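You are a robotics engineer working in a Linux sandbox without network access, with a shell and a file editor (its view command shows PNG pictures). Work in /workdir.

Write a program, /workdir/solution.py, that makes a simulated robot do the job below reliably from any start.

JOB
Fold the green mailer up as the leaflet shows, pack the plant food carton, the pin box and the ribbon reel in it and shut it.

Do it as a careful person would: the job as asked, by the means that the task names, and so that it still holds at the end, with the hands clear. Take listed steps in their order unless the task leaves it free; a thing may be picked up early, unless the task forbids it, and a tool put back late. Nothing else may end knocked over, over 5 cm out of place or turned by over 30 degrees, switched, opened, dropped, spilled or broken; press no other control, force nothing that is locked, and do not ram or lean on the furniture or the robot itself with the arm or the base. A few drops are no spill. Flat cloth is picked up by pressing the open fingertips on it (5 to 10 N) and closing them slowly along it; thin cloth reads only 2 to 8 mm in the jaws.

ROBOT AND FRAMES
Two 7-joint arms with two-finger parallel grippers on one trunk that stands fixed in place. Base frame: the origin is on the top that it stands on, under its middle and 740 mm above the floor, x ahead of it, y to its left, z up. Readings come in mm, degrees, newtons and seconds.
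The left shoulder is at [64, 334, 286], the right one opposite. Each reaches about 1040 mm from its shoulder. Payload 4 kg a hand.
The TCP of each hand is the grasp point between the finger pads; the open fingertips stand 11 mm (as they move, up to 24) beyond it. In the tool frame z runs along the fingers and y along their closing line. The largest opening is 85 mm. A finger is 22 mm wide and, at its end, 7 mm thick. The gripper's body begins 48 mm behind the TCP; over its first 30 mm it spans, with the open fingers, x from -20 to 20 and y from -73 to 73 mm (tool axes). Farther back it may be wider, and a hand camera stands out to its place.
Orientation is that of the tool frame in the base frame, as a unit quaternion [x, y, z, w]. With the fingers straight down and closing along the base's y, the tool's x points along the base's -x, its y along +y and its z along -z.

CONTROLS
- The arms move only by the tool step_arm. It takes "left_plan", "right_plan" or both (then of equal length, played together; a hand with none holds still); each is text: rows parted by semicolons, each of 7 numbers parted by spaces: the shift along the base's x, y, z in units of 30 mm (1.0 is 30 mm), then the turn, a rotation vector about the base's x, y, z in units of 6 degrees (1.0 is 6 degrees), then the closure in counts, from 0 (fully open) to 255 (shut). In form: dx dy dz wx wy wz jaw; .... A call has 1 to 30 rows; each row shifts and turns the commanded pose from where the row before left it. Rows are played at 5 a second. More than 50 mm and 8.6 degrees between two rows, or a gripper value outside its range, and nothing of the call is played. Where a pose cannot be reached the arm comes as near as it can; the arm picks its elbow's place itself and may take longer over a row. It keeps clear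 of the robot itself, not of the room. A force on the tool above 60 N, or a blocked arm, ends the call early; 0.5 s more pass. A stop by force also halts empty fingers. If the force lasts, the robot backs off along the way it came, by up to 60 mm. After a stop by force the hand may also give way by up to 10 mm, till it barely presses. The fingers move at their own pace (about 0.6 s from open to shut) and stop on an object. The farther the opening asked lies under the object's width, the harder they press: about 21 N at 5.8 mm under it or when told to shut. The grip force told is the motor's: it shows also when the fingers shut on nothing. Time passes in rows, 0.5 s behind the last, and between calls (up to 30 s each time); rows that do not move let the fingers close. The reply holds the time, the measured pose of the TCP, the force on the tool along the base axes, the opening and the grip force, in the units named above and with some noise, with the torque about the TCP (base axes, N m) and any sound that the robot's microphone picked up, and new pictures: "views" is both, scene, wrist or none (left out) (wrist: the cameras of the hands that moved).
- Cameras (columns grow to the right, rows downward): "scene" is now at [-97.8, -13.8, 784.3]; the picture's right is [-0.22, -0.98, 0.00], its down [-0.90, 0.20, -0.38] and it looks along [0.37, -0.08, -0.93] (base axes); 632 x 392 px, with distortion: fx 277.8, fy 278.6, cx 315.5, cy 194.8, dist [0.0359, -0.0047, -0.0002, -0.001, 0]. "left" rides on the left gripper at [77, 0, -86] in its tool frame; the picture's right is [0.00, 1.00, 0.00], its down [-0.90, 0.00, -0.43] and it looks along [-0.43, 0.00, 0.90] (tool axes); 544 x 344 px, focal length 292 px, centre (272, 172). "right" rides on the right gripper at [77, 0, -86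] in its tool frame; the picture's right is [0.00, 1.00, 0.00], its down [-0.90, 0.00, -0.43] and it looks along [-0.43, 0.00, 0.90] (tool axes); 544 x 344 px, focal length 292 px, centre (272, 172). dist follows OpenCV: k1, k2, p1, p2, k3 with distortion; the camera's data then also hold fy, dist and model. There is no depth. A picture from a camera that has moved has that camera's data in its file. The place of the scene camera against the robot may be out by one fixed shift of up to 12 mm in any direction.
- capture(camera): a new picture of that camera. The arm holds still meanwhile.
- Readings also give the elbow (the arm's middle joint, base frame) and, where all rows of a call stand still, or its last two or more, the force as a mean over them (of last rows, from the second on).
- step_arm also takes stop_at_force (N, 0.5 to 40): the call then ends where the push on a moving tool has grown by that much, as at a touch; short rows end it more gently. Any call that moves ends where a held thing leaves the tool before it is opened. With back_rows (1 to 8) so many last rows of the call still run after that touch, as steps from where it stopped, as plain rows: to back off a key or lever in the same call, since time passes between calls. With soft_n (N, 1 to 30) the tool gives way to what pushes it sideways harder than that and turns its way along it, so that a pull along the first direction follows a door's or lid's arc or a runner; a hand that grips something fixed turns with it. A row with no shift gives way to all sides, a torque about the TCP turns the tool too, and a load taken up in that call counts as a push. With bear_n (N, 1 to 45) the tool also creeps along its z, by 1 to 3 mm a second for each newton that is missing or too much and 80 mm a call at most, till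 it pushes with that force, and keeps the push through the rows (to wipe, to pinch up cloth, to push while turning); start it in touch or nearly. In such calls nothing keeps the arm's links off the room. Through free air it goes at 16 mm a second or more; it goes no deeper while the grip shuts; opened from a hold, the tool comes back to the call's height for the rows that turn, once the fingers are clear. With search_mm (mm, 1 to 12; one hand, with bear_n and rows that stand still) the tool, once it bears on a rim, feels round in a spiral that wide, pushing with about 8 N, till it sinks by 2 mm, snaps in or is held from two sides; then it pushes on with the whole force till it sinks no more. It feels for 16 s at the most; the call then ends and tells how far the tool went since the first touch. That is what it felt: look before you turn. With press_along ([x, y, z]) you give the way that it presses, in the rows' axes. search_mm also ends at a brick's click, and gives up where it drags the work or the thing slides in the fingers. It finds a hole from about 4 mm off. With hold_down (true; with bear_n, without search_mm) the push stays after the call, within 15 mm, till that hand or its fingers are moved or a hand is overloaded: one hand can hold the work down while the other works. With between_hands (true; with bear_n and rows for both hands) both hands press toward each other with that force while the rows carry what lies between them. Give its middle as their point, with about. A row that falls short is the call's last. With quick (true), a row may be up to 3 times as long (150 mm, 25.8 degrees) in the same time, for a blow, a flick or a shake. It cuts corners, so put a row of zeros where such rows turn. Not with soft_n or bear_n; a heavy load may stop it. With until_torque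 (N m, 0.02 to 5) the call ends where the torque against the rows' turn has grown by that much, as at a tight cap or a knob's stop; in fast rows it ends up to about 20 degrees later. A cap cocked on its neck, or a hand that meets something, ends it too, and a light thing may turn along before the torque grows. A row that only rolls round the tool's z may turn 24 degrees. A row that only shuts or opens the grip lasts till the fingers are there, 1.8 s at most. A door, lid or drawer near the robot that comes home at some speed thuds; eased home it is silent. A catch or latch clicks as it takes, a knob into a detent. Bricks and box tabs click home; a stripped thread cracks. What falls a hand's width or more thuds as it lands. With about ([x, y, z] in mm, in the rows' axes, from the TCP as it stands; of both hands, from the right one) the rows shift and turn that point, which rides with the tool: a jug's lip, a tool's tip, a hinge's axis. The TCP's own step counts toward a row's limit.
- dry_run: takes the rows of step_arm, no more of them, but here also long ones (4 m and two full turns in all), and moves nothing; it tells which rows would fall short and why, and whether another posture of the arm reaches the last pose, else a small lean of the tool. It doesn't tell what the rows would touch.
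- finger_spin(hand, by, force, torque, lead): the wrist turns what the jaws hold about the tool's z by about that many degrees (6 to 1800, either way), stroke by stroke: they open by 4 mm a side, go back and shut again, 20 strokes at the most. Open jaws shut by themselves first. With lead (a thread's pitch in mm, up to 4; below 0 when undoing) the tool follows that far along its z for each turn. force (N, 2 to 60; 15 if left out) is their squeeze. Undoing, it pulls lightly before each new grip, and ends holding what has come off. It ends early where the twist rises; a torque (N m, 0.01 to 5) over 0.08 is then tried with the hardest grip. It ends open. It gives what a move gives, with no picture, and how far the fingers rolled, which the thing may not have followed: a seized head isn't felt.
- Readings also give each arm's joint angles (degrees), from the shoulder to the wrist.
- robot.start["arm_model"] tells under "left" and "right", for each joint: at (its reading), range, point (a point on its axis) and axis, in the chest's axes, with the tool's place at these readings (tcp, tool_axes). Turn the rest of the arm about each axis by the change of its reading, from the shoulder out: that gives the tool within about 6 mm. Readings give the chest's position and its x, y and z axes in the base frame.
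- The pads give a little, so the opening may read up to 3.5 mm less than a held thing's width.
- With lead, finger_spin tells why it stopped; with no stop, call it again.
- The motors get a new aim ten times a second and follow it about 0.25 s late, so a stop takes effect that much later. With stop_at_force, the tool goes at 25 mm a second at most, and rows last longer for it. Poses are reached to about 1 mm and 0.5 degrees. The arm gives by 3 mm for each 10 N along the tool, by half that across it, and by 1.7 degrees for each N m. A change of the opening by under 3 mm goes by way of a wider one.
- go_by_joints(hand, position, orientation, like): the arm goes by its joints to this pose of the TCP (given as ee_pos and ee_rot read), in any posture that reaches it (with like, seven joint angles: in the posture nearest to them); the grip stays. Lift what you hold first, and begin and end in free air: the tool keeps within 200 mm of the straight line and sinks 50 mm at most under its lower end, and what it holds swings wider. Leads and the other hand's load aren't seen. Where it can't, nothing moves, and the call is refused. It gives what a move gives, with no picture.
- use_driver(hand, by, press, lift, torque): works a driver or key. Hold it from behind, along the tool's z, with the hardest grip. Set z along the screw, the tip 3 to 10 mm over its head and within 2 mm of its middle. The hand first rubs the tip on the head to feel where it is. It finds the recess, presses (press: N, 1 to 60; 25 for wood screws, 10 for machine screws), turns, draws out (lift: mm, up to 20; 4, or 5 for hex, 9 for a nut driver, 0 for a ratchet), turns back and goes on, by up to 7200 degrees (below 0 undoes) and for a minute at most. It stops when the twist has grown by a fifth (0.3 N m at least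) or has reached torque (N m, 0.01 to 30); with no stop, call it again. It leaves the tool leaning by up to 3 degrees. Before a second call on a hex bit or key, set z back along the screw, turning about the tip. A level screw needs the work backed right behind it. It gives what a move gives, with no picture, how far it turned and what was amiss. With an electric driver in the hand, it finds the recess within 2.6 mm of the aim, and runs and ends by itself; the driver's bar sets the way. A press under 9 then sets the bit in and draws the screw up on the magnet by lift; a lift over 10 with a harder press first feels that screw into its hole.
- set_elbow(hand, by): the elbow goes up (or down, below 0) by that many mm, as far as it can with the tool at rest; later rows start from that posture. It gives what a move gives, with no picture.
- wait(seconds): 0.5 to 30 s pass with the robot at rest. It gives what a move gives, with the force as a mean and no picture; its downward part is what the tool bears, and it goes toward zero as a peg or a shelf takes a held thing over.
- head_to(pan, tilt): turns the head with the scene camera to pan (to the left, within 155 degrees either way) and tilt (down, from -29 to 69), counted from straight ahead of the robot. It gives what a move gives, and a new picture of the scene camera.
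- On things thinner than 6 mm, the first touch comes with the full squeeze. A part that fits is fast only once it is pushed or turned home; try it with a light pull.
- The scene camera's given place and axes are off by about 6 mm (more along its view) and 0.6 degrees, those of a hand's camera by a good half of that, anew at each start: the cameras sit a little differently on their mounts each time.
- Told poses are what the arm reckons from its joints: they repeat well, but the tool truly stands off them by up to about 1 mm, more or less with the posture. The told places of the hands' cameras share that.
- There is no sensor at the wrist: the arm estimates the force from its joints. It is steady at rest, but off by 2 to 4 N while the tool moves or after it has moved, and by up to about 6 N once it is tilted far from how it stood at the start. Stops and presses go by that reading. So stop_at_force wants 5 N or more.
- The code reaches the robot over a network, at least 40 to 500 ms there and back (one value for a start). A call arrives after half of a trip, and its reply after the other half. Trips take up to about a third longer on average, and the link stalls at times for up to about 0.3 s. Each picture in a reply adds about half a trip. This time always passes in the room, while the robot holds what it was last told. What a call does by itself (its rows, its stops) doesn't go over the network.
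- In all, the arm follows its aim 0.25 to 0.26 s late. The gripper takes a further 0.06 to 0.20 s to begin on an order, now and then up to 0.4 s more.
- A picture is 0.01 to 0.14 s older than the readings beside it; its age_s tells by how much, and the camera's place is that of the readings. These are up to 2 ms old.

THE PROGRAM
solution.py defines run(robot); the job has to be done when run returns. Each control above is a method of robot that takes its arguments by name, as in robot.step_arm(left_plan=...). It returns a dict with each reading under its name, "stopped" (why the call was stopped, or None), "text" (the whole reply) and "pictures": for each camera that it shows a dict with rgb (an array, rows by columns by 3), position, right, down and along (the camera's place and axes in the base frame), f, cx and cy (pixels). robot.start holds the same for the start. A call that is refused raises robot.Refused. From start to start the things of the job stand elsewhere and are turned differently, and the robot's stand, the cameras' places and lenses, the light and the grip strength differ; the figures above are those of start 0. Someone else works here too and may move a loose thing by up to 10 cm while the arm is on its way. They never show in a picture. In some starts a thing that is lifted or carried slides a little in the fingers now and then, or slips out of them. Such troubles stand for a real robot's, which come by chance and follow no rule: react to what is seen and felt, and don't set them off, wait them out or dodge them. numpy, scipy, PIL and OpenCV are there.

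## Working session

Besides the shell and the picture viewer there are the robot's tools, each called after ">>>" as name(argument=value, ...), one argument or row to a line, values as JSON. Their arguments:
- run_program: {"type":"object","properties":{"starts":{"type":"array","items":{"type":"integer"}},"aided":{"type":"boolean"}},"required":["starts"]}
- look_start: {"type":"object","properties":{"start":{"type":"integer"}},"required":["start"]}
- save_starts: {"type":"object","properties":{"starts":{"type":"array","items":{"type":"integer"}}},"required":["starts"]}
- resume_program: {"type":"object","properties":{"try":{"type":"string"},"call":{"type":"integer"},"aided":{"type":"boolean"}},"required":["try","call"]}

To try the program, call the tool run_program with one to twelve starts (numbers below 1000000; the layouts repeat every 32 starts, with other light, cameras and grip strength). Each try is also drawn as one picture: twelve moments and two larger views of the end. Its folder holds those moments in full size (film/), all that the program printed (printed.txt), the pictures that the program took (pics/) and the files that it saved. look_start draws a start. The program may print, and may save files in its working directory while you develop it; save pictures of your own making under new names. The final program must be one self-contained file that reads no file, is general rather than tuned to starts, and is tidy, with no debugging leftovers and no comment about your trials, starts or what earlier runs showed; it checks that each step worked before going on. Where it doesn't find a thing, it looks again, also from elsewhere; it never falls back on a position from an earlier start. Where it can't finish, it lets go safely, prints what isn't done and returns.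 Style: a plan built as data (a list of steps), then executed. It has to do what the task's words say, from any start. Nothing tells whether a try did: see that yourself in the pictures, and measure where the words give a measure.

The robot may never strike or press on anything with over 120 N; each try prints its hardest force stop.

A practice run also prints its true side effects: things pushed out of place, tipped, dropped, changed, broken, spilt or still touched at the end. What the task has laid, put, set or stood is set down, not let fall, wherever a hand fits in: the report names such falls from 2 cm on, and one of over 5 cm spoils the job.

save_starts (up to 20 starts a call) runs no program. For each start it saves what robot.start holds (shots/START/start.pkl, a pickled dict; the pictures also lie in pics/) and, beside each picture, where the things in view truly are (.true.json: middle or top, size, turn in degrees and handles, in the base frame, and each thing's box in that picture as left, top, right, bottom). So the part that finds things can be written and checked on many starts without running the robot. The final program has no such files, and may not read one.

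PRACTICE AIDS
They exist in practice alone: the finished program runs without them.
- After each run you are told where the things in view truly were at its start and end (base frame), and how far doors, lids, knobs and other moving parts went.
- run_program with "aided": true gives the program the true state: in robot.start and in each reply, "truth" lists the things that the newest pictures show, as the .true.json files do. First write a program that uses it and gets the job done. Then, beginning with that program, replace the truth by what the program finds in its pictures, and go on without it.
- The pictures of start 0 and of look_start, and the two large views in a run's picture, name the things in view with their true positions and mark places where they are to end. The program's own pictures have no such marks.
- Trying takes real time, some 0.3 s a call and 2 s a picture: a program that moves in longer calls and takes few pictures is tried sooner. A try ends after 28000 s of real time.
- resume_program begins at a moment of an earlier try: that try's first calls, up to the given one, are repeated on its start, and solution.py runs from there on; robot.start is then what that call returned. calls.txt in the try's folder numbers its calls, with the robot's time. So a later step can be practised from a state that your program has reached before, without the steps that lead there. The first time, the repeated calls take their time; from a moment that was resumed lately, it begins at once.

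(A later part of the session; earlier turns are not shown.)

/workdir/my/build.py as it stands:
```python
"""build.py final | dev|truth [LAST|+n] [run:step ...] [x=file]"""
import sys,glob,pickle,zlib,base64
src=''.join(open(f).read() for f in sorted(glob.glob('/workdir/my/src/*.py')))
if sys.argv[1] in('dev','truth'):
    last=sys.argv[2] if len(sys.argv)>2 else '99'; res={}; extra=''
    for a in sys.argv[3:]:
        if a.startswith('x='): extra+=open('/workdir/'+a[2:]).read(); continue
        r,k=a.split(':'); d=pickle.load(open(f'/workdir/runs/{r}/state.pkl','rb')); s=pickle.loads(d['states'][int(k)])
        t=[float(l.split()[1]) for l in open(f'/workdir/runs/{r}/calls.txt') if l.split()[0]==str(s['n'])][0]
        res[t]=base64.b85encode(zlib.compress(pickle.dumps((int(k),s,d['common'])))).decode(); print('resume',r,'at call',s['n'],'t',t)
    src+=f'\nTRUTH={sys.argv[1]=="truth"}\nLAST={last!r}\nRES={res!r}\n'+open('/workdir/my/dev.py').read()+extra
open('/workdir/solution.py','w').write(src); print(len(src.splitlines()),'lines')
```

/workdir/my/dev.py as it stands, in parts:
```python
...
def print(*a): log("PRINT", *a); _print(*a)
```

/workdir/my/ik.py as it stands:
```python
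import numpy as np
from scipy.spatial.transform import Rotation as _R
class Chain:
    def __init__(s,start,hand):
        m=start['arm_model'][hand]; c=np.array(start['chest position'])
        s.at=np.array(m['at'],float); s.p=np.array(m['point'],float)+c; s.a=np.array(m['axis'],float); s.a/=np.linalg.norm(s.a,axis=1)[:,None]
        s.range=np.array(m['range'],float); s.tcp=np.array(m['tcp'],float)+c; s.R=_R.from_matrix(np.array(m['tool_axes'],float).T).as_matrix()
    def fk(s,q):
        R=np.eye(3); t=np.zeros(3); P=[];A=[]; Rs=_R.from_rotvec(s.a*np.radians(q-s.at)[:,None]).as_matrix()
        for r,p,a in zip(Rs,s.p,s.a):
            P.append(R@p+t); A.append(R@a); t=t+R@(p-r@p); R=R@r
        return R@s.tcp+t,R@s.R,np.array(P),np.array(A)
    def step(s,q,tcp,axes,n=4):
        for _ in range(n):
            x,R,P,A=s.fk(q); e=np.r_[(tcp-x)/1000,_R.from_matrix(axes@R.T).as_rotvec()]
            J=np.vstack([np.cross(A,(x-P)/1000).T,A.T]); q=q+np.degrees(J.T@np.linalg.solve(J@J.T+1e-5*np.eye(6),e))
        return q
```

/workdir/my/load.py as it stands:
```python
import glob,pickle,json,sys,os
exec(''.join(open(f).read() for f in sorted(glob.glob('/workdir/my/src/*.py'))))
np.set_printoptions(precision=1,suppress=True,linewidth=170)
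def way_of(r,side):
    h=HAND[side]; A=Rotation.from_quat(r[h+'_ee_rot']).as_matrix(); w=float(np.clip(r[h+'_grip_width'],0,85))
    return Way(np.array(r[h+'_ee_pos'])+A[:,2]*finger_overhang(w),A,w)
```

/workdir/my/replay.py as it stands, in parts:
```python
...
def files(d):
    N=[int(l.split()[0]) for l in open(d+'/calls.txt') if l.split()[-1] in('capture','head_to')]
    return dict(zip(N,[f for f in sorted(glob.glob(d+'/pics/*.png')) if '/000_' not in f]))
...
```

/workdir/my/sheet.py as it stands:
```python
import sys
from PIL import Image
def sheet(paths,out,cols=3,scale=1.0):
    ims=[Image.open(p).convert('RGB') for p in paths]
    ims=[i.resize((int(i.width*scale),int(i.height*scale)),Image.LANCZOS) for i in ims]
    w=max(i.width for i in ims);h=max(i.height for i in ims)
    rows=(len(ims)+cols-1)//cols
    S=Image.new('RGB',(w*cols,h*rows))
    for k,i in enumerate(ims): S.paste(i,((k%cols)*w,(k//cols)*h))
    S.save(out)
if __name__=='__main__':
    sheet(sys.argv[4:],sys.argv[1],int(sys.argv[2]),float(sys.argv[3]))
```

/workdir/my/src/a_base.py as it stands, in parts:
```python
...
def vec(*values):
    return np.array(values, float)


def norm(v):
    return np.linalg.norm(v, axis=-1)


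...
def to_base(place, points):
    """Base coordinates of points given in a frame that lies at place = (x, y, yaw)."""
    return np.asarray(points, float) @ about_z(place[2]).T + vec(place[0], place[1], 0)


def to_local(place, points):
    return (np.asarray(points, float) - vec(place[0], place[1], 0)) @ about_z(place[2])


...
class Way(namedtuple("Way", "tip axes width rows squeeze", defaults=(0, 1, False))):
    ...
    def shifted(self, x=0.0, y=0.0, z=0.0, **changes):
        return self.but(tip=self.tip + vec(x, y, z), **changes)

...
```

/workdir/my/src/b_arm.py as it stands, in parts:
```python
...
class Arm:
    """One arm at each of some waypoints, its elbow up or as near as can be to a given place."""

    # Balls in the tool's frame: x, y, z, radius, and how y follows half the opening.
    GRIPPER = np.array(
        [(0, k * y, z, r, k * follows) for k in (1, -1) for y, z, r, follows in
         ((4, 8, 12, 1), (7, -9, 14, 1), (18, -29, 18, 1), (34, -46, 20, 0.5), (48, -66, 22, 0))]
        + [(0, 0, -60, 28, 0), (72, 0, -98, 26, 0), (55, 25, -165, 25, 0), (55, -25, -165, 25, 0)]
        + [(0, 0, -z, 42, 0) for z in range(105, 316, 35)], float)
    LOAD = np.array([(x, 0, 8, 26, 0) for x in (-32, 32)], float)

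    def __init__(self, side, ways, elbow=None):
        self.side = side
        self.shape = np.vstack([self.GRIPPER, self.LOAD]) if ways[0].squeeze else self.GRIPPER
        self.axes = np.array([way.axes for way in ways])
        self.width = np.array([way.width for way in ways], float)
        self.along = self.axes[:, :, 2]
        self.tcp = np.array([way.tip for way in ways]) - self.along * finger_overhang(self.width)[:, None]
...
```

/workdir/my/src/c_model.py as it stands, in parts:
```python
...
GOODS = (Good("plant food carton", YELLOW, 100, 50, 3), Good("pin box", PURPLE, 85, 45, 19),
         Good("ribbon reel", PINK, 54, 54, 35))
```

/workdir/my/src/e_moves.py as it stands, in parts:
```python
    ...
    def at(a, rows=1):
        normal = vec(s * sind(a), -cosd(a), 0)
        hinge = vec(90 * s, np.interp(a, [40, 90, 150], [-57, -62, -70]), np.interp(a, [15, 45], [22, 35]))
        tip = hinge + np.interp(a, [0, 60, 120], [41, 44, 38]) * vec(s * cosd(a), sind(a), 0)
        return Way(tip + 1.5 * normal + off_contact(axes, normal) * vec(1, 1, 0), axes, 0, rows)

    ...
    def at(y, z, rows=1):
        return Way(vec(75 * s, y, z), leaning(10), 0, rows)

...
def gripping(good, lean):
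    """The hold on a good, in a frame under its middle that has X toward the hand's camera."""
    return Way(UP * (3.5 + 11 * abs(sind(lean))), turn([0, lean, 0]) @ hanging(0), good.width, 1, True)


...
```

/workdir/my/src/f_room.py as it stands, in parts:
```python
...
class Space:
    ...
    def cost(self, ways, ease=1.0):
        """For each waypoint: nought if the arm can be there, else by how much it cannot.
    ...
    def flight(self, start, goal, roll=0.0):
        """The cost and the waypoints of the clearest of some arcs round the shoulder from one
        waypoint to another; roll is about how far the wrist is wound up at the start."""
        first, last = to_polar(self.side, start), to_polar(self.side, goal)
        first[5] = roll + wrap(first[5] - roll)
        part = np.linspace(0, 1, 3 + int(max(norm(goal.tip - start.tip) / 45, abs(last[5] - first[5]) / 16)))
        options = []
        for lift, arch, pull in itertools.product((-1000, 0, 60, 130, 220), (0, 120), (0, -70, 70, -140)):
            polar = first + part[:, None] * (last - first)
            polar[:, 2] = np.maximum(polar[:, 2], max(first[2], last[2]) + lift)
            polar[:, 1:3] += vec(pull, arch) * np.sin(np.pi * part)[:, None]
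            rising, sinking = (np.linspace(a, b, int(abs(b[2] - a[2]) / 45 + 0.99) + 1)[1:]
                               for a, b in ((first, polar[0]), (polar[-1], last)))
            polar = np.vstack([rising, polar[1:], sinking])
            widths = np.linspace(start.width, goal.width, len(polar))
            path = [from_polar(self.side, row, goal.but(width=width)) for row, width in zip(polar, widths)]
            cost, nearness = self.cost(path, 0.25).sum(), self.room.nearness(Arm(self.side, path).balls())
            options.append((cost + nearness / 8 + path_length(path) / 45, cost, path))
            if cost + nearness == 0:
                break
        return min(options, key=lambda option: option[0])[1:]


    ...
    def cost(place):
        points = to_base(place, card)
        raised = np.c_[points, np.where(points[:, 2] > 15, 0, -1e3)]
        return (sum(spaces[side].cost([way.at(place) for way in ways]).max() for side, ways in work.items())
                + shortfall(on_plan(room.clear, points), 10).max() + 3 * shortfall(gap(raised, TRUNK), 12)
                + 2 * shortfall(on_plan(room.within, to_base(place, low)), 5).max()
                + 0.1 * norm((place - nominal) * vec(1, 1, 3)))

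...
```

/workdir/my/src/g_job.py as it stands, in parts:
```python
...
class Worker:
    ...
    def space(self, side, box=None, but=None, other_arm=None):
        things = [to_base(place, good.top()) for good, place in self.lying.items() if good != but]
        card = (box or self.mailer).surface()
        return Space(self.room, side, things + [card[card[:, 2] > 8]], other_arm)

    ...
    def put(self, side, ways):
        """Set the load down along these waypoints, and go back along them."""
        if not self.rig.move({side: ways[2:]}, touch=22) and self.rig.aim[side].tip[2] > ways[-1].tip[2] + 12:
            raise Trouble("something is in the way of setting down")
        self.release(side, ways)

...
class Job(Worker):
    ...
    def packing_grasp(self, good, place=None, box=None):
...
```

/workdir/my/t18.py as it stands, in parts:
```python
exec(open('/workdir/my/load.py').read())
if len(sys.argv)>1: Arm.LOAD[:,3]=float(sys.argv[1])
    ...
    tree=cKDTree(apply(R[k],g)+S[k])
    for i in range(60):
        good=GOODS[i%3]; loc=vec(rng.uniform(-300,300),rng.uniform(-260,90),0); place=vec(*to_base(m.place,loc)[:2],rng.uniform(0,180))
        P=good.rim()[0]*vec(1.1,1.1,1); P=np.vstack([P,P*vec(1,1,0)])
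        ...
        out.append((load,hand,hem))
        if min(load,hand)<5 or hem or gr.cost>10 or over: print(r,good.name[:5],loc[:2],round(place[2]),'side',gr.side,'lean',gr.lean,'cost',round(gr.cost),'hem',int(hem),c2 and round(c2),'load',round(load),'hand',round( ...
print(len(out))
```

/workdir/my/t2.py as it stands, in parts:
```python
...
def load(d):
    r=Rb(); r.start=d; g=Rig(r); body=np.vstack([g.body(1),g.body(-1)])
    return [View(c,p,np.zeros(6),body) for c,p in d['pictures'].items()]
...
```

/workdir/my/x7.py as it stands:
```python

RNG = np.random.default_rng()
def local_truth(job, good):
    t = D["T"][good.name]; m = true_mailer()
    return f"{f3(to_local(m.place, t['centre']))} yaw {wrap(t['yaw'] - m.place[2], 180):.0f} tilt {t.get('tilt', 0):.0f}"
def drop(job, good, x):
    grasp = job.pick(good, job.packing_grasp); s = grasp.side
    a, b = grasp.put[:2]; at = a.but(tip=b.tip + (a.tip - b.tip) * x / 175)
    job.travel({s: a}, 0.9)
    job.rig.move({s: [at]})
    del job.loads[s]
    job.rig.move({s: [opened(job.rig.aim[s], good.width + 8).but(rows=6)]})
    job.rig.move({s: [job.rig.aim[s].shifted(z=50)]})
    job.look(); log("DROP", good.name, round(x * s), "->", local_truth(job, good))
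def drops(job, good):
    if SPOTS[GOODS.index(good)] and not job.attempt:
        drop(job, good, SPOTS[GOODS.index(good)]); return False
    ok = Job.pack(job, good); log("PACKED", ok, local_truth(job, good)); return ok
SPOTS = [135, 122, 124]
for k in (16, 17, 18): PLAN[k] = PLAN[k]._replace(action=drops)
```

```bash
cd /workdir; sed -i 's/rng.uniform(-300,300),rng.uniform(-260,90)/rng.uniform(-200,200),rng.uniform(-190,30)/; s/range(60)/range(110)/; s/if min(load,hand)<5 or hem or gr.cost>10 or over:/if hem<2 and min(load,hand)<6 or (c2 or 0)>12:/' my/t18.py; echo "print(np.bincount([int(o[2]) for o in out]))" >> my/t18.py; (OMP_NUM_THREADS=1 python3 my/t18.py > /tmp/a.txt & OMP_NUM_THREADS=1 python3 my/t18.py 34 > /tmp/b.txt; wait); cat /tmp/a.txt; echo; cat /tmp/b.txt
```

```text
0 ribbo [-54.  -91.4] 66 side -1 lean 10 cost 1 hem 0 None load 1 hand 12 over 1
0 pin b [ -74.3 -121.1] 104 side -1 lean 30 cost 4 hem 0 None load 1 hand 19 over 0
0 plant [  86.9 -129.2] 24 side 1 lean 0 cost 1 hem 0 None load 2 hand 45 over 0
0 ribbo [ 14.8 -90.8] 172 side 1 lean 10 cost 1 hem 0 None load 1 hand 12 over 2
0 plant [  39.8 -132.7] 48 side 1 lean 0 cost 1 hem 0 None load 5 hand 24 over 0
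0 ribbo [ -0.4 -96.6] 104 side 1 lean 10 cost 1 hem 0 None load 5 hand 14 over 1
3 ribbo [125.1  13.3] 120 side -1 lean 20 cost 6 hem 0 None load 10 hand 1 over 0
3 plant [-121.  -85.] 69 side 1 lean 20 cost 4 hem 0 None load 1 hand 7 over 0
10 plant [ 120.4 -116.8] 61 side 1 lean 0 cost 1 hem 0 None load 1 hand 39 over 0
10 plant [-145.1  -88.2] 151 side -1 lean 0 cost 1 hem 0 None load 6 hand 23 over 0
17 ribbo [130.8  19.7] 148 side -1 lean 20 cost 2 hem 0 None load 16 hand 5 over 0
17 pin b [117.1 -87.6] 160 side 1 lean 20 cost 1 hem 0 None load 11 hand -2 over 0
17 ribbo [-65.  -93.7] 54 side -1 lean 10 cost 1 hem 0 None load 1 hand 18 over 0
17 pin b [ 101.1 -107. ] 158 side 1 lean 10 cost 1 hem 0 None load 4 hand 4 over 0
17 ribbo [105.2 -87.7] 172 side 1 lean 10 cost 1 hem 0 None load 4 hand -12 over 0
149
[138  11]

0 ribbo [-54.  -91.4] 66 side -1 lean 10 cost 1 hem 0 None load 1 hand 12 over 1
0 pin b [ -74.3 -121.1] 104 side -1 lean 30 cost 4 hem 0 None load 5 hand 14 over 7
0 plant [  86.9 -129.2] 24 side 1 lean 0 cost 1 hem 0 None load 2 hand 45 over 0
0 ribbo [ 14.8 -90.8] 172 side 1 lean 10 cost 1 hem 0 None load 1 hand 12 over 2
0 plant [  39.8 -132.7] 48 side 1 lean 0 cost 1 hem 0 None load 5 hand 24 over 0
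0 ribbo [ -0.4 -96.6] 104 side 1 lean 10 cost 1 hem 0 None load 5 hand 14 over 1
3 ribbo [125.1  13.3] 120 side -1 lean 20 cost 7 hem 0 None load 10 hand 1 over 0
3 plant [-121.  -85.] 69 side 1 lean 20 cost 4 hem 0 None load 1 hand 7 over 0
10 plant [ 120.4 -116.8] 61 side 1 lean 0 cost 1 hem 0 None load 1 hand 39 over 0
10 ribbo [-122.6   11. ] 175 side 1 lean 30 cost 2 hem 0 None load 6 hand 4 over 0
10 plant [-145.1  -88.2] 151 side -1 lean 0 cost 1 hem 0 None load 6 hand 23 over 0
17 ribbo [130.8  19.7] 148 side -1 lean 20 cost 2 hem 0 None load 16 hand 5 over 0
17 pin b [117.1 -87.6] 160 side 1 lean 20 cost 1 hem 0 None load 11 hand -2 over 0
17 ribbo [-65.  -93.7] 54 side -1 lean 10 cost 1 hem 0 None load 1 hand 18 over 0
17 pin b [ 101.1 -107. ] 158 side 1 lean 10 cost 1 hem 0 None load 4 hand 20 over 0
17 ribbo [105.2 -87.7] 172 side 1 lean 10 cost 1 hem 0 None load 4 hand -12 over 0
149
[138  11]
```

```bash
cd /workdir; cat >> my/t18.py <<'E'
if os.environ.get('ONE'):
    good=GOODS[0]; place=vec(*to_base(m.place,vec(87,-129,0))[:2],24); job.lying={good:place}; gr=job.packing_grasp(good); job.lying={}
    st=gripping(good,gr.lean).at(vec(*place[:2],gr.bearing)).shifted(z=25); sp=job.space(gr.side); c,path=sp.flight(st,gr.put[0])
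    for w,k in zip(path,sp.cost(path,0)): print(to_local(m.place,w.tip),k,w.squeeze)
E
ONE=1 OMP_NUM_THREADS=1 python3 my/t18.py | tail -8
```

```text
17 ribbo [105.2 -87.7] 172 side 1 lean 10 cost 1 hem 0 None load 4 hand -12 over 0
149
[138  11]
[ 105.  -105.1  115. ] 0.0 True
[122.8 -81.  174.6] 0.0 True
[140.4 -56.8 190.6] 0.0 True
[157.8 -32.5 163. ] 0.0 True
[175.   -8.  108.5] 0.0 True
```

```bash
cd /workdir; python3 - <<'E'
import sys; sys.path.insert(0,'/workdir/my'); from ed import *
sub('f','''        part = np.linspace(0, 1, 3 + int(max(norm(goal.tip - start.tip) / 45, abs(last[5] - first[5]) / 16)))
        options = []
        for lift, arch, pull in itertools.product((-1000, 0, 60, 130, 220), (0, 120), (0, -70, 70, -140)):
''','''        count = 3 + int(max(norm(goal.tip - start.tip) / 45, abs(last[5] - first[5]) / 16))
        part, options = np.linspace(0, 1, max(count, 11) if goal.squeeze else count), []
        arcs = itertools.product((-1000, 0, 60, 130, 220), (0, 120), (0, -70, 70, -140))
        if goal.squeeze:    # a load is carried as low as can be
            arcs = sorted(arcs, key=lambda arc: max(arc[0], 0) + arc[1])
        for lift, arch, pull in arcs:
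''')
sub('b','(x, 0, 8, 26, 0) for x in (-32, 32)','(x, 0, 12, 31, 0) for x in (-34, 34)')
E
OMP_NUM_THREADS=1 python3 my/t18.py
```

```text
0 ribbo [ 14.8 -90.8] 172 side 1 lean 30 cost 2 hem 0 None load 1 hand 6 over 13
0 ribbo [ -0.4 -96.6] 104 side -1 lean 10 cost 2 hem 0 None load 1 hand -4 over 9
3 ribbo [125.1  13.3] 120 side -1 lean 20 cost 8 hem 0 None load 9 hand 0 over 0
10 ribbo [-122.6   11. ] 175 side 1 lean 30 cost 2 hem 0 None load 6 hand 3 over 0
10 plant [-145.1  -88.2] 151 side -1 lean 0 cost 1 hem 0 None load 6 hand 23 over 0
17 pin b [ 101.1 -107. ] 158 side 1 lean 10 cost 1 hem 0 None load 4 hand 8 over 0
17 ribbo [105.2 -87.7] 172 side 1 lean 10 cost 1 hem 0 None load 4 hand -3 over 0
149
[138  11]
```

```bash
cd /workdir; (OMP_NUM_THREADS=1 python3 my/sim.py $(seq 0 15) > /tmp/a.txt 2>&1 & OMP_NUM_THREADS=1 python3 my/sim.py $(seq 16 31) > /tmp/b.txt 2>&1; wait); cat /tmp/a.txt /tmp/b.txt | sed -E "s/'(0|2|3|8|1[1-4])[a-zA-Z]+': [0-9]+,? ?//g; s/calls.* J//" | cut -c1-160; sed -i 's/^SPOTS = .*/SPOTS = [110, 68, 38]/' my/x7.py; python3 my/build.py dev +9 055_start0:16 x=my/x7.py
```

```text
0 step 24  32 t 673 cpu 19 parks 2 {}
1 step 24  28 t 627 cpu 19 parks 2 {}
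2 step 24  21 t 610 cpu 19 parks 2 {}
3 step 24  26 t 656 cpu 19 parks 2 {}
4 step 24  34 t 704 cpu 23 parks 2 {}
5 step 24  38 t 690 cpu 22 parks 2 {}
6 step 24  28 t 706 cpu 25 parks 3 {}
7 step 24  31 t 699 cpu 22 parks 2 {}
8 step 24  31 t 680 cpu 23 parks 2 {}
9 step 24  25 t 659 cpu 19 parks 3 {'1strain': 6, '1strainT': 13, '1roomT': 42}
10 step 24  28 t 671 cpu 22 parks 2 {}
11 step 24  30 t 677 cpu 21 parks 1 {}
12 step 24  30 t 637 cpu 17 parks 2 {}
13 step 24  22 t 617 cpu 20 parks 2 {}
14 step 24  29 t 675 cpu 24 parks 2 {}
15 step 24  26 t 676 cpu 25 parks 2 {}
16 step 24  25 t 668 cpu 23 parks 3 {}
17 step 24  30 t 694 cpu 25 parks 2 {'1cardleafT': 7, '1cardleaf': 7, '18leaf': 11}
18 step 24  35 t 675 cpu 22 parks 2 {}
19 step 24  30 t 654 cpu 19 parks 2 {}
20 step 24  21 t 669 cpu 25 parks 3 {}
21 step 24  20 t 664 cpu 24 parks 1 {}
22 step 24  28 t 695 cpu 24 parks 3 {}
DRAW ribbon reel (41,94,0)
23 step 24  23 t 638 cpu 41 parks 2 {'1room': 33, '1strainT': 10, '1roomT': 113}
24 step 24  23 t 654 cpu 22 parks 2 {}
25 step 24  40 t 688 cpu 20 parks 2 {'1strainT': 13, '1roomT': 41, }
26 step 24  18 t 703 cpu 63 parks 2 {'15leaf': 12, '16roomT': 6}
27 step 24  21 t 617 cpu 21 parks 2 {}
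28 step 24  29 t 677 cpu 23 parks 2 {'1cardleafT': 6, '1cardleaf': 6, }
29 step 24  29 t 695 cpu 30 parks 2 {'1cardleafT': 3, '1cardleaf': 3, }
30 step 24  27 t 634 cpu 17 parks 2 {}
31 step 24  25 t 650 cpu 20 parks 3 {}
resume 055_start0 at call 248 t 428.8
2204 lines
```

>>> resume_program(
  try="055_start0",
  call=248,
  aided=true,
)

```text
start 0: the program ran to its end; ended at 766 s after 206 calls; force stops 0; side effects: sample pins was dropped, not set down; sample ribbon was dropped, not set down; pin box was let fall 8 cm into its place; ribbon reel was let fall 7 cm into its place; picture: runs/074_start0/film.png
truly, at the start (base frame, mm): green mailer middle [242.0, -137.0, 2.0], turned 128.0 degrees; plant food carton middle [234.0, -528.0, 8.0], turned -173.0 degrees; green mailer inside top [239.0, -140.0, 3.0], turned 128.0 degrees; pin box middle [308.0, 91.0, 8.0], turned -49.0 degrees; ribbon reel middle [144.0, 170.0, 8.0], turned 125.0 degrees; green mailer front wall middle [313.0, -81.0, 2.0], turned to 0.0 degrees (shut 90.0, open 0.0); green mailer right front ear middle [241.0, 9.0, 2.0], turned to -0.0 degrees (shut 90.0, open 0.0); green mailer left front ear middle [384.0, -172.0, 2.0], turned to -0.0 degrees (shut 90.0, open 0.0); green mailer left inner wall middle [368.0, -297.0, 2.0], turned to 0.0 degrees (shut 90.0, open 0.0); green mailer right outer wall middle [163.0, -36.0, 2.0], turned to -0.0 degrees (shut 90.0, open 0.0); green mailer left wall top middle [345.0, -267.0, 2.0], turned to 0.0 degrees (shut 90.0, open 0.0); green mailer left outer wall middle [321.0, -238.0, 2.0], turned to -0.0 degrees (shut 90.0, open 0.0); green mailer right wall top middle [139.0, -7.0, 2.0], turned to 0.0 degrees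 (shut 90.0, open 0.0); green mailer right inner wall middle [116.0, 23.0, 2.0], turned to 0.0 degrees (shut 90.0, open 0.0); green mailer left back ear middle [243.0, -283.0, 2.0], turned to 0.0 degrees (shut 90.0, open 0.0); green mailer back wall middle [170.0, -193.0, 2.0], turned to -0.0 degrees (shut 90.0, open 0.0)
truly, at the end (base frame, mm): green mailer middle [242.0, 33.0, 2.0], turned 91.0 degrees
truly, parts that move: green mailer front wall turns from 90 (shut) to 0 (open) degrees: 0 at the start, 0 to 86.7 on the way, 86.6 at the end; green mailer right front ear turns from 90 (shut) to 0 (open) degrees: -0 at the start, -0 to 90 on the way, 89.5 at the end; green mailer left front ear turns from 90 (shut) to 0 (open) degrees: -0 at the start, -0 to 91.1 on the way, 89.5 at the end; green mailer left inner wall turns from 90 (shut) to 0 (open) degrees: 0 at the start, 0 to 91.2 on the way, 90.7 at the end; green mailer right outer wall turns from 90 (shut) to 0 (open) degrees: -0 at the start, -0 to 90.4 on the way, 89.6 at the end; green mailer left wall top turns from 90 (shut) to 0 (open) degrees: 0 at the start, 0 to 89.6 on the way, 88.7 at the end; green mailer left outer wall turns from 90 (shut) to 0 (open) degrees: -0 at the start, -0 to 90.5 on the way, 89.6 at the end; green mailer right wall top turns from 90 (shut) to 0 (open) degrees: 0 at the start, 0 to 91.3 on the way, 88.5 at the end
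DRAW plant food carton (250,-117,3)
```

```bash
cd /workdir; grep -E "DROP|PRINT|PACKED|GOOD|==|draw" runs/074_*/log.txt | cut -c1-150
```

```text
== 16 pack the plant food carton (call 248, cpu 1)
  GOOD plant food carton (233,-527,7) (234,-528,-173)
  GOOD plant food carton (233,-527,7) (234,-528,-173)
DROP plant food carton -110 -> (-147,-8,8) yaw -88 tilt 180
  GOOD plant food carton (250,-117,3) (251,-117,-178)
PRINT DRAW plant food carton (250,-117,3)
280 t482 /pick/draw_out/draw_out/travel/fly | l (-149,-8,126) F(-1,0,-1) w0 >   
281 t488 rk/transfer/pick/draw_out/draw_out | l (-149,-9,15) F(1,0,5) w0 >   
282 t489 nsfer/pick/draw_out/draw_out/press | l (-149,-9,15) F(4,1,10) w0 >   
283 t492 rk/transfer/pick/draw_out/draw_out | l (-198,-8,126) F(-1,0,-1) w0 >   
  GOOD plant food carton (250,-165,3) (251,-117,-178)
  GOOD plant food carton (250,-164,3) (251,-117,-178)
  GOOD plant food carton (249,-163,3) (251,-117,-178)
  GOOD plant food carton (310,-489,140) (311,-491,140)
  GOOD plant food carton (310,-489,140) (311,-491,140)
  GOOD plant food carton (310,-489,140) (311,-491,140)
PACKED True (0,2,11) yaw -90 tilt 180
== 17 pack the pin box (call 317, cpu 7)
  GOOD pin box (337,378,20) (338,379,20)
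  GOOD pin box (338,377,20) (338,379,20)
DROP pin box 68 -> (39,0,21) yaw -90 tilt 152
PACKED True (39,0,21) yaw -90 tilt 152
== 18 pack the ribbon reel (call 337, cpu 8)
  GOOD ribbon reel (337,259,0) (338,261,105)
  GOOD ribbon reel (337,259,0) (338,261,105)
DROP ribbon reel 38 -> (57,1,29) yaw 15 tilt 28
PACKED True (57,1,29) yaw 15 tilt 28
== 19 fold the first wing in (call 356, cpu 8)
== 20 fold the second wing in (call 369, cpu 9)
== 21 press the side walls home (call 387, cpu 10)
== 22 fold the tuck flap (call 408, cpu 11)
== 23 shut the lid (call 434, cpu 13)
== 24 take the hands away (call 452, cpu 15)
```

```bash
cd /workdir; for k in 9 25 23; do echo "--- $k"; awk '/^== 1 /,/^== 2 /' /tmp/sim/log$k.txt | grep -v -E " J |GOOD" | grep -B2 -A1 -E "^   !|DRAW" | cut -c1-140; done; echo; awk '/^== 16 /,/^== 19 /' /tmp/sim/log26.txt | grep -v -E " J |GOOD|FIT" | cut -c1-130
```

```text
--- 9
9 t14 /transfer/pick/close_in/travel/fly | r (148,-28,158) F(0,0,0) w75 >   
10 t16 /transfer/pick/close_in/travel/fly | r (260,81,111) F(0,0,0) w73 >   
   ! 1strain 6
12 t18 _bench/park/transfer/pick/close_in | r (277,109,30) F(0,0,0) w73 >   
  GRASP pin box right (35,203,7) (81,532,7,0,20,-85)
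   ! 1strain 5
14 t20 rk/transfer/pick/close_on/close_on | r (280,117,7) F(0,0,0) w73 >   
   ! 1strain 2
15 t22 rk/transfer/pick/close_on/close_on | r (280,117,32) F(0,0,0) w45 >  @pin=35,201,33,176,0  
   ! 1strainT 13
   ! 1roomT 42
16 t27 ear_bench/park/transfer/travel/fly | r (426,-192,39) F(0,0,0) w45 >  @pin=278,439,40,100,0  
--- 25
17 t23 rk/transfer/pick/close_on/close_on | l (214,153,9) F(0,0,0) w82 >   
18 t25 rk/transfer/pick/close_on/close_on | l (214,153,34) F(0,0,0) w54 >  @rib=75,231,33,146,0  
   ! 1strainT 13
   ! 1roomT 41
19 t32 ear_bench/park/transfer/travel/fly | l (391,-136,41) F(0,0,0) w54 >  @rib=279,502,40,-84,0  
--- 23
== 1 make room on the bench (call 7, cpu 171)
8 t10 clear_bench/find >   
PRINT DRAW ribbon reel (41,94,0)
11 t16 /transfer/pick/close_in/travel/fly | r (367,189,104) F(0,0,0) w82 >   
   ! 1room 3
14 t20 _bench/park/transfer/pick/close_in | r (341,226,30) F(0,0,0) w82 >   
  GRASP ribbon reel right (37,96,9) (77,522,9,0,30,-47)
   ! 1room 33
16 t22 rk/transfer/pick/close_on/close_on | r (333,236,9) F(0,0,0) w82 >   
   ! 1room 28
17 t24 rk/transfer/pick/close_on/close_on | r (333,236,34) F(0,0,0) w54 >  @rib=38,94,33,107,0  
   ! 1strainT 10
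   ! 1roomT 113
18 t29 ear_bench/park/transfer/travel/fly | r (479,-17,41) F(0,0,0) w54 >  @rib=310,198,40,77,0  

== 16 pack the plant food carton (call 247, cpu 280)
248 t453 keep_hold/let_go | l (90,-25,100) F(0,0,0) w30 >   
249 t455 keep_hold/look/travel/fly | l (135,-45,215) F(0,0,0) w85 >   
253 t459 /pick/close_in/go_aside/travel/fly | r (-482,-170,370) F(0,0,0) w85 >   
255 t465 /transfer/pick/close_in/travel/fly | l (168,-190,113) F(0,0,0) w78 >   
257 t467 pack/park/transfer/pick/close_in | l (169,-190,27) F(0,0,0) w78 >   
  GRASP plant food carton left (430,201,4) (-19,392,4,0,0,-81)
259 t469 rk/transfer/pick/close_on/close_on | l (169,-190,3) F(0,0,0) w78 >   
260 t471 rk/transfer/pick/close_on/close_on | l (169,-190,28) F(0,0,0) w50 >  @pla=430,201,33,-100,0  
261 t475 pack/park/transfer/travel/fly | l (168,-190,35) F(0,0,0) w50 >  @pla=430,200,40,-100,0  
262 t476 pack/park/transfer | l (168,-190,19) F(0,0,0) w50 >  @pla=430,200,24,-100,0  
263 t478 pack/park/transfer/put | l (168,-190,2) F(0,0,0) w50 >  @pla=430,200,7,-100,0  
264 t480 pack/park/transfer/put/release | l (168,-190,37) F(0,0,0) w58 >   
265 t482 pack/park | l (168,-190,112) F(0,0,0) w78 >   
268 t483 pack/transfer/pick/close_in | l (168,-190,27) F(0,0,0) w78 >   
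  GRASP plant food carton left (430,200,4) (-19,392,4,0,0,-81)
270 t485 ck/transfer/pick/close_on/close_on | l (168,-190,3) F(0,0,0) w78 >   
271 t487 ck/transfer/pick/close_on/close_on | l (168,-190,28) F(0,0,0) w50 >  @pla=430,200,32,-100,0  
   ! 16roomT 6
272 t492 pack/transfer/travel/fly | l (175,-8,109) F(0,0,0) w50 >  @pla=248,207,112,0,0  
274 t496 pack/transfer | l (0,1,94) F(0,0,0) w50 >  @pla=239,32,97,0,0  
275 t501 pack/transfer/put | l (0,1,6) F(0,0,0) w50 >  @pla=239,32,9,0,0  
276 t505 pack/transfer/put/release | l (175,-8,110) F(0,0,0) w58 >   
277 t509 pack/is_packed/look/travel/fly | l (135,-45,215) F(0,0,0) w85 | r (-135,-45,215) F(0,0,0) w85 >   
== 17 pack the pin box (call 281, cpu 301)
282 t513 /pick/close_in/go_aside/travel/fly | l (208,-50,370) F(0,0,0) w85 >   
283 t518 /transfer/pick/close_in/travel/fly | r (-620,-278,114) F(0,0,0) w73 >   
285 t520 pack/transfer/pick/close_in | r (-624,-279,28) F(0,0,0) w73 >   
  GRASP pin box right (519,-592,4) (-30,528,4,0,0,34)
287 t522 ck/transfer/pick/close_on/close_on | r (-624,-279,4) F(0,0,0) w73 >   
288 t524 ck/transfer/pick/close_on/close_on | r (-624,-279,29) F(0,0,0) w45 >  @pin=519,-592,33,4,0  
289 t530 pack/transfer/travel/fly | r (-175,-8,109) F(0,0,0) w45 >  @pin=248,-143,113,0,0  
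290 t532 pack/transfer | r (0,1,94) F(0,0,0) w45 >  @pin=239,32,98,0,0  
291 t536 pack/transfer/put | r (0,1,22) F(0,0,0) w45 >  @pin=239,32,26,0,0  
292 t540 pack/transfer/put/release | r (-175,-8,110) F(0,0,0) w53 >   
293 t542 pack/is_packed/look/travel/fly | l (135,-45,215) F(0,0,0) w85 | r (-135,-45,215) F(0,0,0) w85 >   
== 18 pack the ribbon reel (call 296, cpu 302)
297 t544 /pick/close_in/go_aside/travel/fly | l (208,-50,370) F(0,0,0) w85 >   
298 t548 /transfer/pick/close_in/travel/fly | r (-492,-310,114) F(0,0,0) w82 >   
300 t549 pack/transfer/pick/close_in | r (-494,-309,28) F(0,0,0) w82 >   
  GRASP ribbon reel right (549,-462,4) (-15,507,4,0,0,15)
302 t551 ck/transfer/pick/close_on/close_on | r (-494,-309,4) F(0,0,0) w82 >   
303 t553 ck/transfer/pick/close_on/close_on | r (-494,-309,29) F(0,0,0) w54 >  @rib=550,-462,33,124,0  
304 t559 pack/transfer/travel/fly | r (-175,-8,109) F(0,0,0) w54 >  @rib=248,-143,113,124,0  
306 t562 pack/transfer | r (0,1,94) F(0,0,0) w54 >  @rib=239,32,98,124,0  
307 t566 pack/transfer/put | r (0,1,36) F(0,0,0) w45 >  @rib=239,32,57,124,0  
308 t570 pack/transfer/put/release | r (-175,-8,108) F(0,0,0) w53 >   
309 t572 pack/is_packed/look/travel/fly | l (135,-45,215) F(0,0,0) w85 | r (-135,-45,215) F(0,0,0) w85 >   
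== 19 fold the first wing in (call 312, cpu 303)
```

```bash
cd /workdir; python3 - <<'E'
import sys; sys.path.insert(0,'/workdir/my'); from ed import *
sub('b','(x, 0, 12, 31, 0) for x in (-34, 34)','(x, 0, 8, 26, 0) for x in (-32, 32)')
E
(OMP_NUM_THREADS=1 python3 my/t18.py > /tmp/a.txt & OMP_NUM_THREADS=1 python3 my/sim.py 9 23 25 26 21 > /tmp/b.txt; wait); cat /tmp/a.txt; cat /tmp/b.txt | sed -E "s/'(0|2|3|8|1[1-4])[a-zA-Z]+': [0-9]+,? ?//g; s/calls.* J//" | cut -c1-160;  grep -c "pack/park |" /tmp/sim/log*.txt | grep -v ":0"; awk '/^== 1 /,/^== 2 /' runs/055_start23/log.txt | grep -v -E " J |GOOD" | head -12 | cut -c1-150;  awk '/^== 1 /,/^== 2 /' /tmp/sim/log23.txt | grep -v -E " J |GOOD" | head -16 | cut -c1-150
```

```text
0 pin b [ -74.3 -121.1] 104 side -1 lean 30 cost 4 hem 0 None load 1 hand 19 over 0
0 ribbo [ 14.8 -90.8] 172 side 1 lean 20 cost 1 hem 0 None load 1 hand 4 over 11
0 ribbo [123.  -16.9] 165 side -1 lean 20 cost 2 hem 0 None load 4 hand 11 over 0
0 ribbo [ -0.4 -96.6] 104 side 1 lean 10 cost 1 hem 0 None load 1 hand -5 over 11
10 ribbo [-122.6   11. ] 175 side 1 lean 30 cost 2 hem 0 None load 6 hand 3 over 0
10 plant [-145.1  -88.2] 151 side -1 lean 0 cost 1 hem 0 None load 6 hand 23 over 0
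17 pin b [ 101.1 -107. ] 158 side 1 lean 10 cost 1 hem 0 None load 3 hand 25 over 0
17 ribbo [105.2 -87.7] 172 side 1 lean 10 cost 1 hem 0 None load 5 hand 8 over 0
149
[137  12]
9 step 24  23 t 649 cpu 21 parks 3 {'1strain': 4, '1strainT': 7}
DRAW ribbon reel (41,94,0)
23 step 24  23 t 637 cpu 45 parks 2 {'1room': 72, '1strainT': 7, '1roomT': 86}
25 step 24  40 t 688 cpu 20 parks 2 {'1strainT': 4, }
26 step 24  19 t 689 cpu 45 parks 2 {'15leaf': 12}
21 step 24  21 t 663 cpu 28 parks 1 {}
== 1 make room on the bench (call 6, cpu 8)
7 t22 as_main/_run_code/clear_bench/find >   
10 DRY every row is in reach
11 t31 /transfer/pick/close_in/travel/fly | r (344,110,141) F(0,-1,-2) w85 >  @lea=-221,-141,133,76,0  
12 t33 /transfer/pick/close_in/travel/fly | r (358,200,111) F(2,-1,0) w85 >  @tap=-310,200,24,90,0  
15 t37 _bench/park/transfer/pick/close_in | r (341,226,31) F(1,0,-1) w85 >   
  GRASP ribbon reel right (39,95,7) (81,487,7,0,20,-51)
17 t40 rk/transfer/pick/close_on/close_on | r (336,233,8) F(1,0,1) w85 >   
18 t43 rk/transfer/pick/close_on/close_on | r (336,233,33) F(1,1,-2) w53 >  @rib=39,94,34,107,0  
19 t47 ear_bench/park/transfer/travel/fly | r (482,-19,39) F(1,0,-1) w53 >  @rib=310,199,40,97,0  
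20 t48 run_code/clear_bench/park/transfer | r (482,-19,22) F(1,0,0) w53 >  @rib=310,199,24,97,0  
21 t50 code/clear_bench/park/transfer/put | r (482,-19,7) F(1,0,3) w53 >  @rib=310,199,8,97,0  
== 1 make room on the bench (call 7, cpu 30)
8 t10 clear_bench/find >   
PRINT DRAW ribbon reel (41,94,0)
11 t16 /transfer/pick/close_in/travel/fly | r (356,202,111) F(0,0,0) w82 >   
14 t20 _bench/park/transfer/pick/close_in | r (338,229,30) F(0,0,0) w82 >   
  GRASP ribbon reel right (37,96,7) (81,488,7,0,20,-51)
   ! 1room 72
16 t22 rk/transfer/pick/close_on/close_on | r (333,236,7) F(0,0,0) w82 >   
   ! 1room 57
17 t24 rk/transfer/pick/close_on/close_on | r (333,236,32) F(0,0,0) w54 >  @rib=38,94,33,107,0  
   ! 1strainT 7
   ! 1roomT 86
18 t29 ear_bench/park/transfer/travel/fly | r (479,-17,39) F(0,0,0) w54 >  @rib=310,198,40,97,0  
19 t30 clear_bench/park/transfer | r (479,-17,23) F(0,0,0) w54 >  @rib=310,198,24,97,0  
20 t31 clear_bench/park/transfer/put | r (479,-17,6) F(0,0,0) w54 >  @rib=310,198,7,97,0  
21 t34 ar_bench/park/transfer/put/release | r (479,-17,41) F(0,0,0) w62 >   
```

```bash
cd /workdir; grep -n wait runs/068_start3337/calls.txt; python3 - <<'E'
exec(open('/workdir/my/load.py').read()); exec(open('/workdir/my/replay.py').read())
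d='runs/068_start3337'; F=files(d); w=[int(l.split()[0]) for l in open(d+'/calls.txt') if 'wait' in l][0]
N=sorted(F); i=max(k for k,n in enumerate(N) if n<w); sel=N[i-5:i+7]; print(w,sel)
os.system('python3 my/sheet.py /tmp/e.png 3 0.8 '+' '.join(F[n] for n in sel))
E
grep -n "def raising_back_wall" -A22 my/src/e_moves.py
```

```text
184:184 324.6 s wait
184 [169, 170, 171, 181, 182, 183, 187, 188, 189, 196, 197, 198]
107:def raising_back_wall(s, start=0.0, angle=84.5):
108-    """The wall is pushed up by the rear edge of its folded ear."""
109-    def at(a, push, rows=1):
110-        axes = leaning(np.interp(a, [0, 60], [3, 18]))
111-        along, above = 65 - push, np.interp(a, [20, 80], [12, 25])
112-        contact = vec(90.5 * s, 56.5 + along * cosd(a) - above * sind(a), 1.5 + along * sind(a) + above * cosd(a))
113-        return Way(contact - 11 * axes[:, 0], axes, 0, rows)
114-
115-    return [[at(start, -10).shifted(z=75), at(start, -10), at(start, 4, 3)],
116-            [at(a, 6) for a in np.linspace(start + 5, angle, 18)]]
117-
118-
119-def leaving_floor(s):
120-    return [[Way(vec(23 * s, 0, 20), leaning(12), 50), Way(vec(30 * s, 0, 50), leaning(15), 40),
121-             Way(vec(50 * s, 0, 90), leaning(15), 30), taking_raised_ear(s)[0]]]
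122-
123-
124-def taking_raised_ear(s):
125-    """The jaws shut just clear of the floor, on which they then bear."""
126-    pinch = Way(vec(90 * s, 26, 7.3), leaning(17))
127-    return [pinch.shifted(0, -25, 82, width=30), pinch.shifted(z=2, width=30),
128-            pinch.but(width=12, rows=2), pinch, pinch.but(rows=2)]
129-
```

View /tmp/e.png

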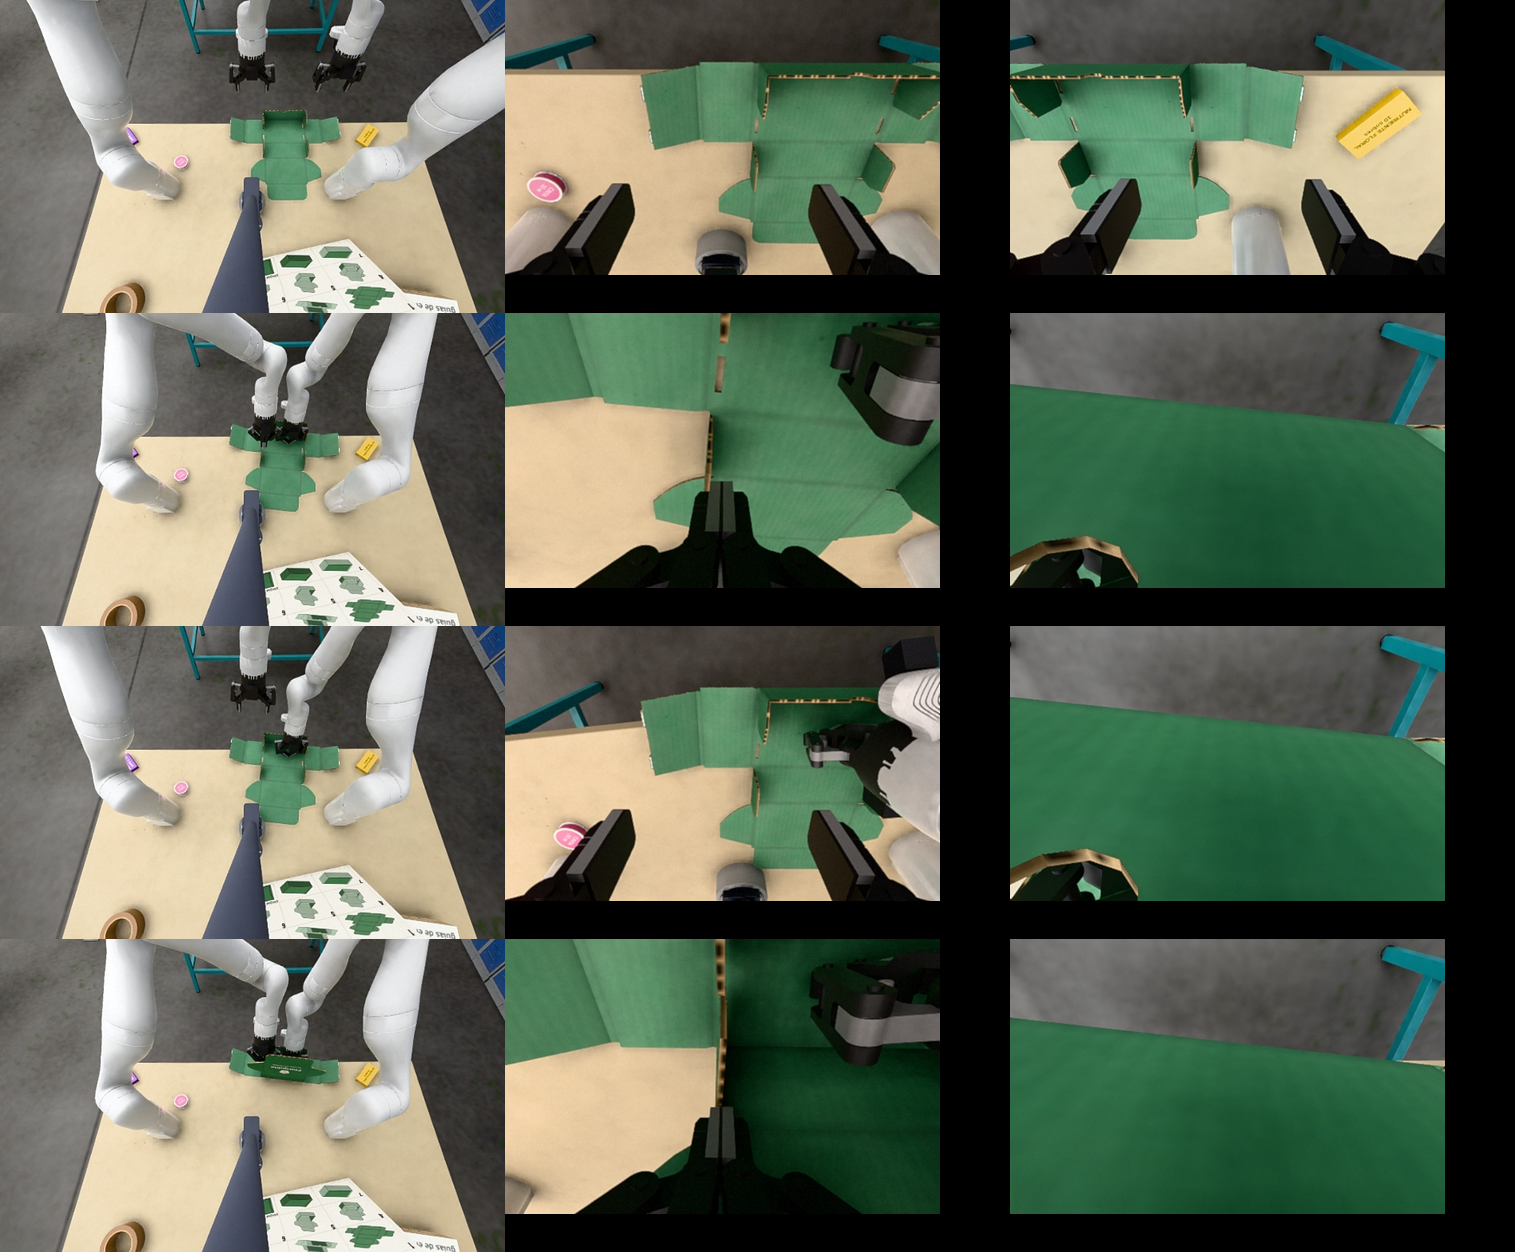

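```bash
cd /workdir; python3 my/build.py final; python3 -m pyflakes solution.py 2>&1 | head; awk 'length>120' solution.py; cp solution.py my/final_075.py
```

```text
2083 lines
python3.13: No module named pyflakes
```

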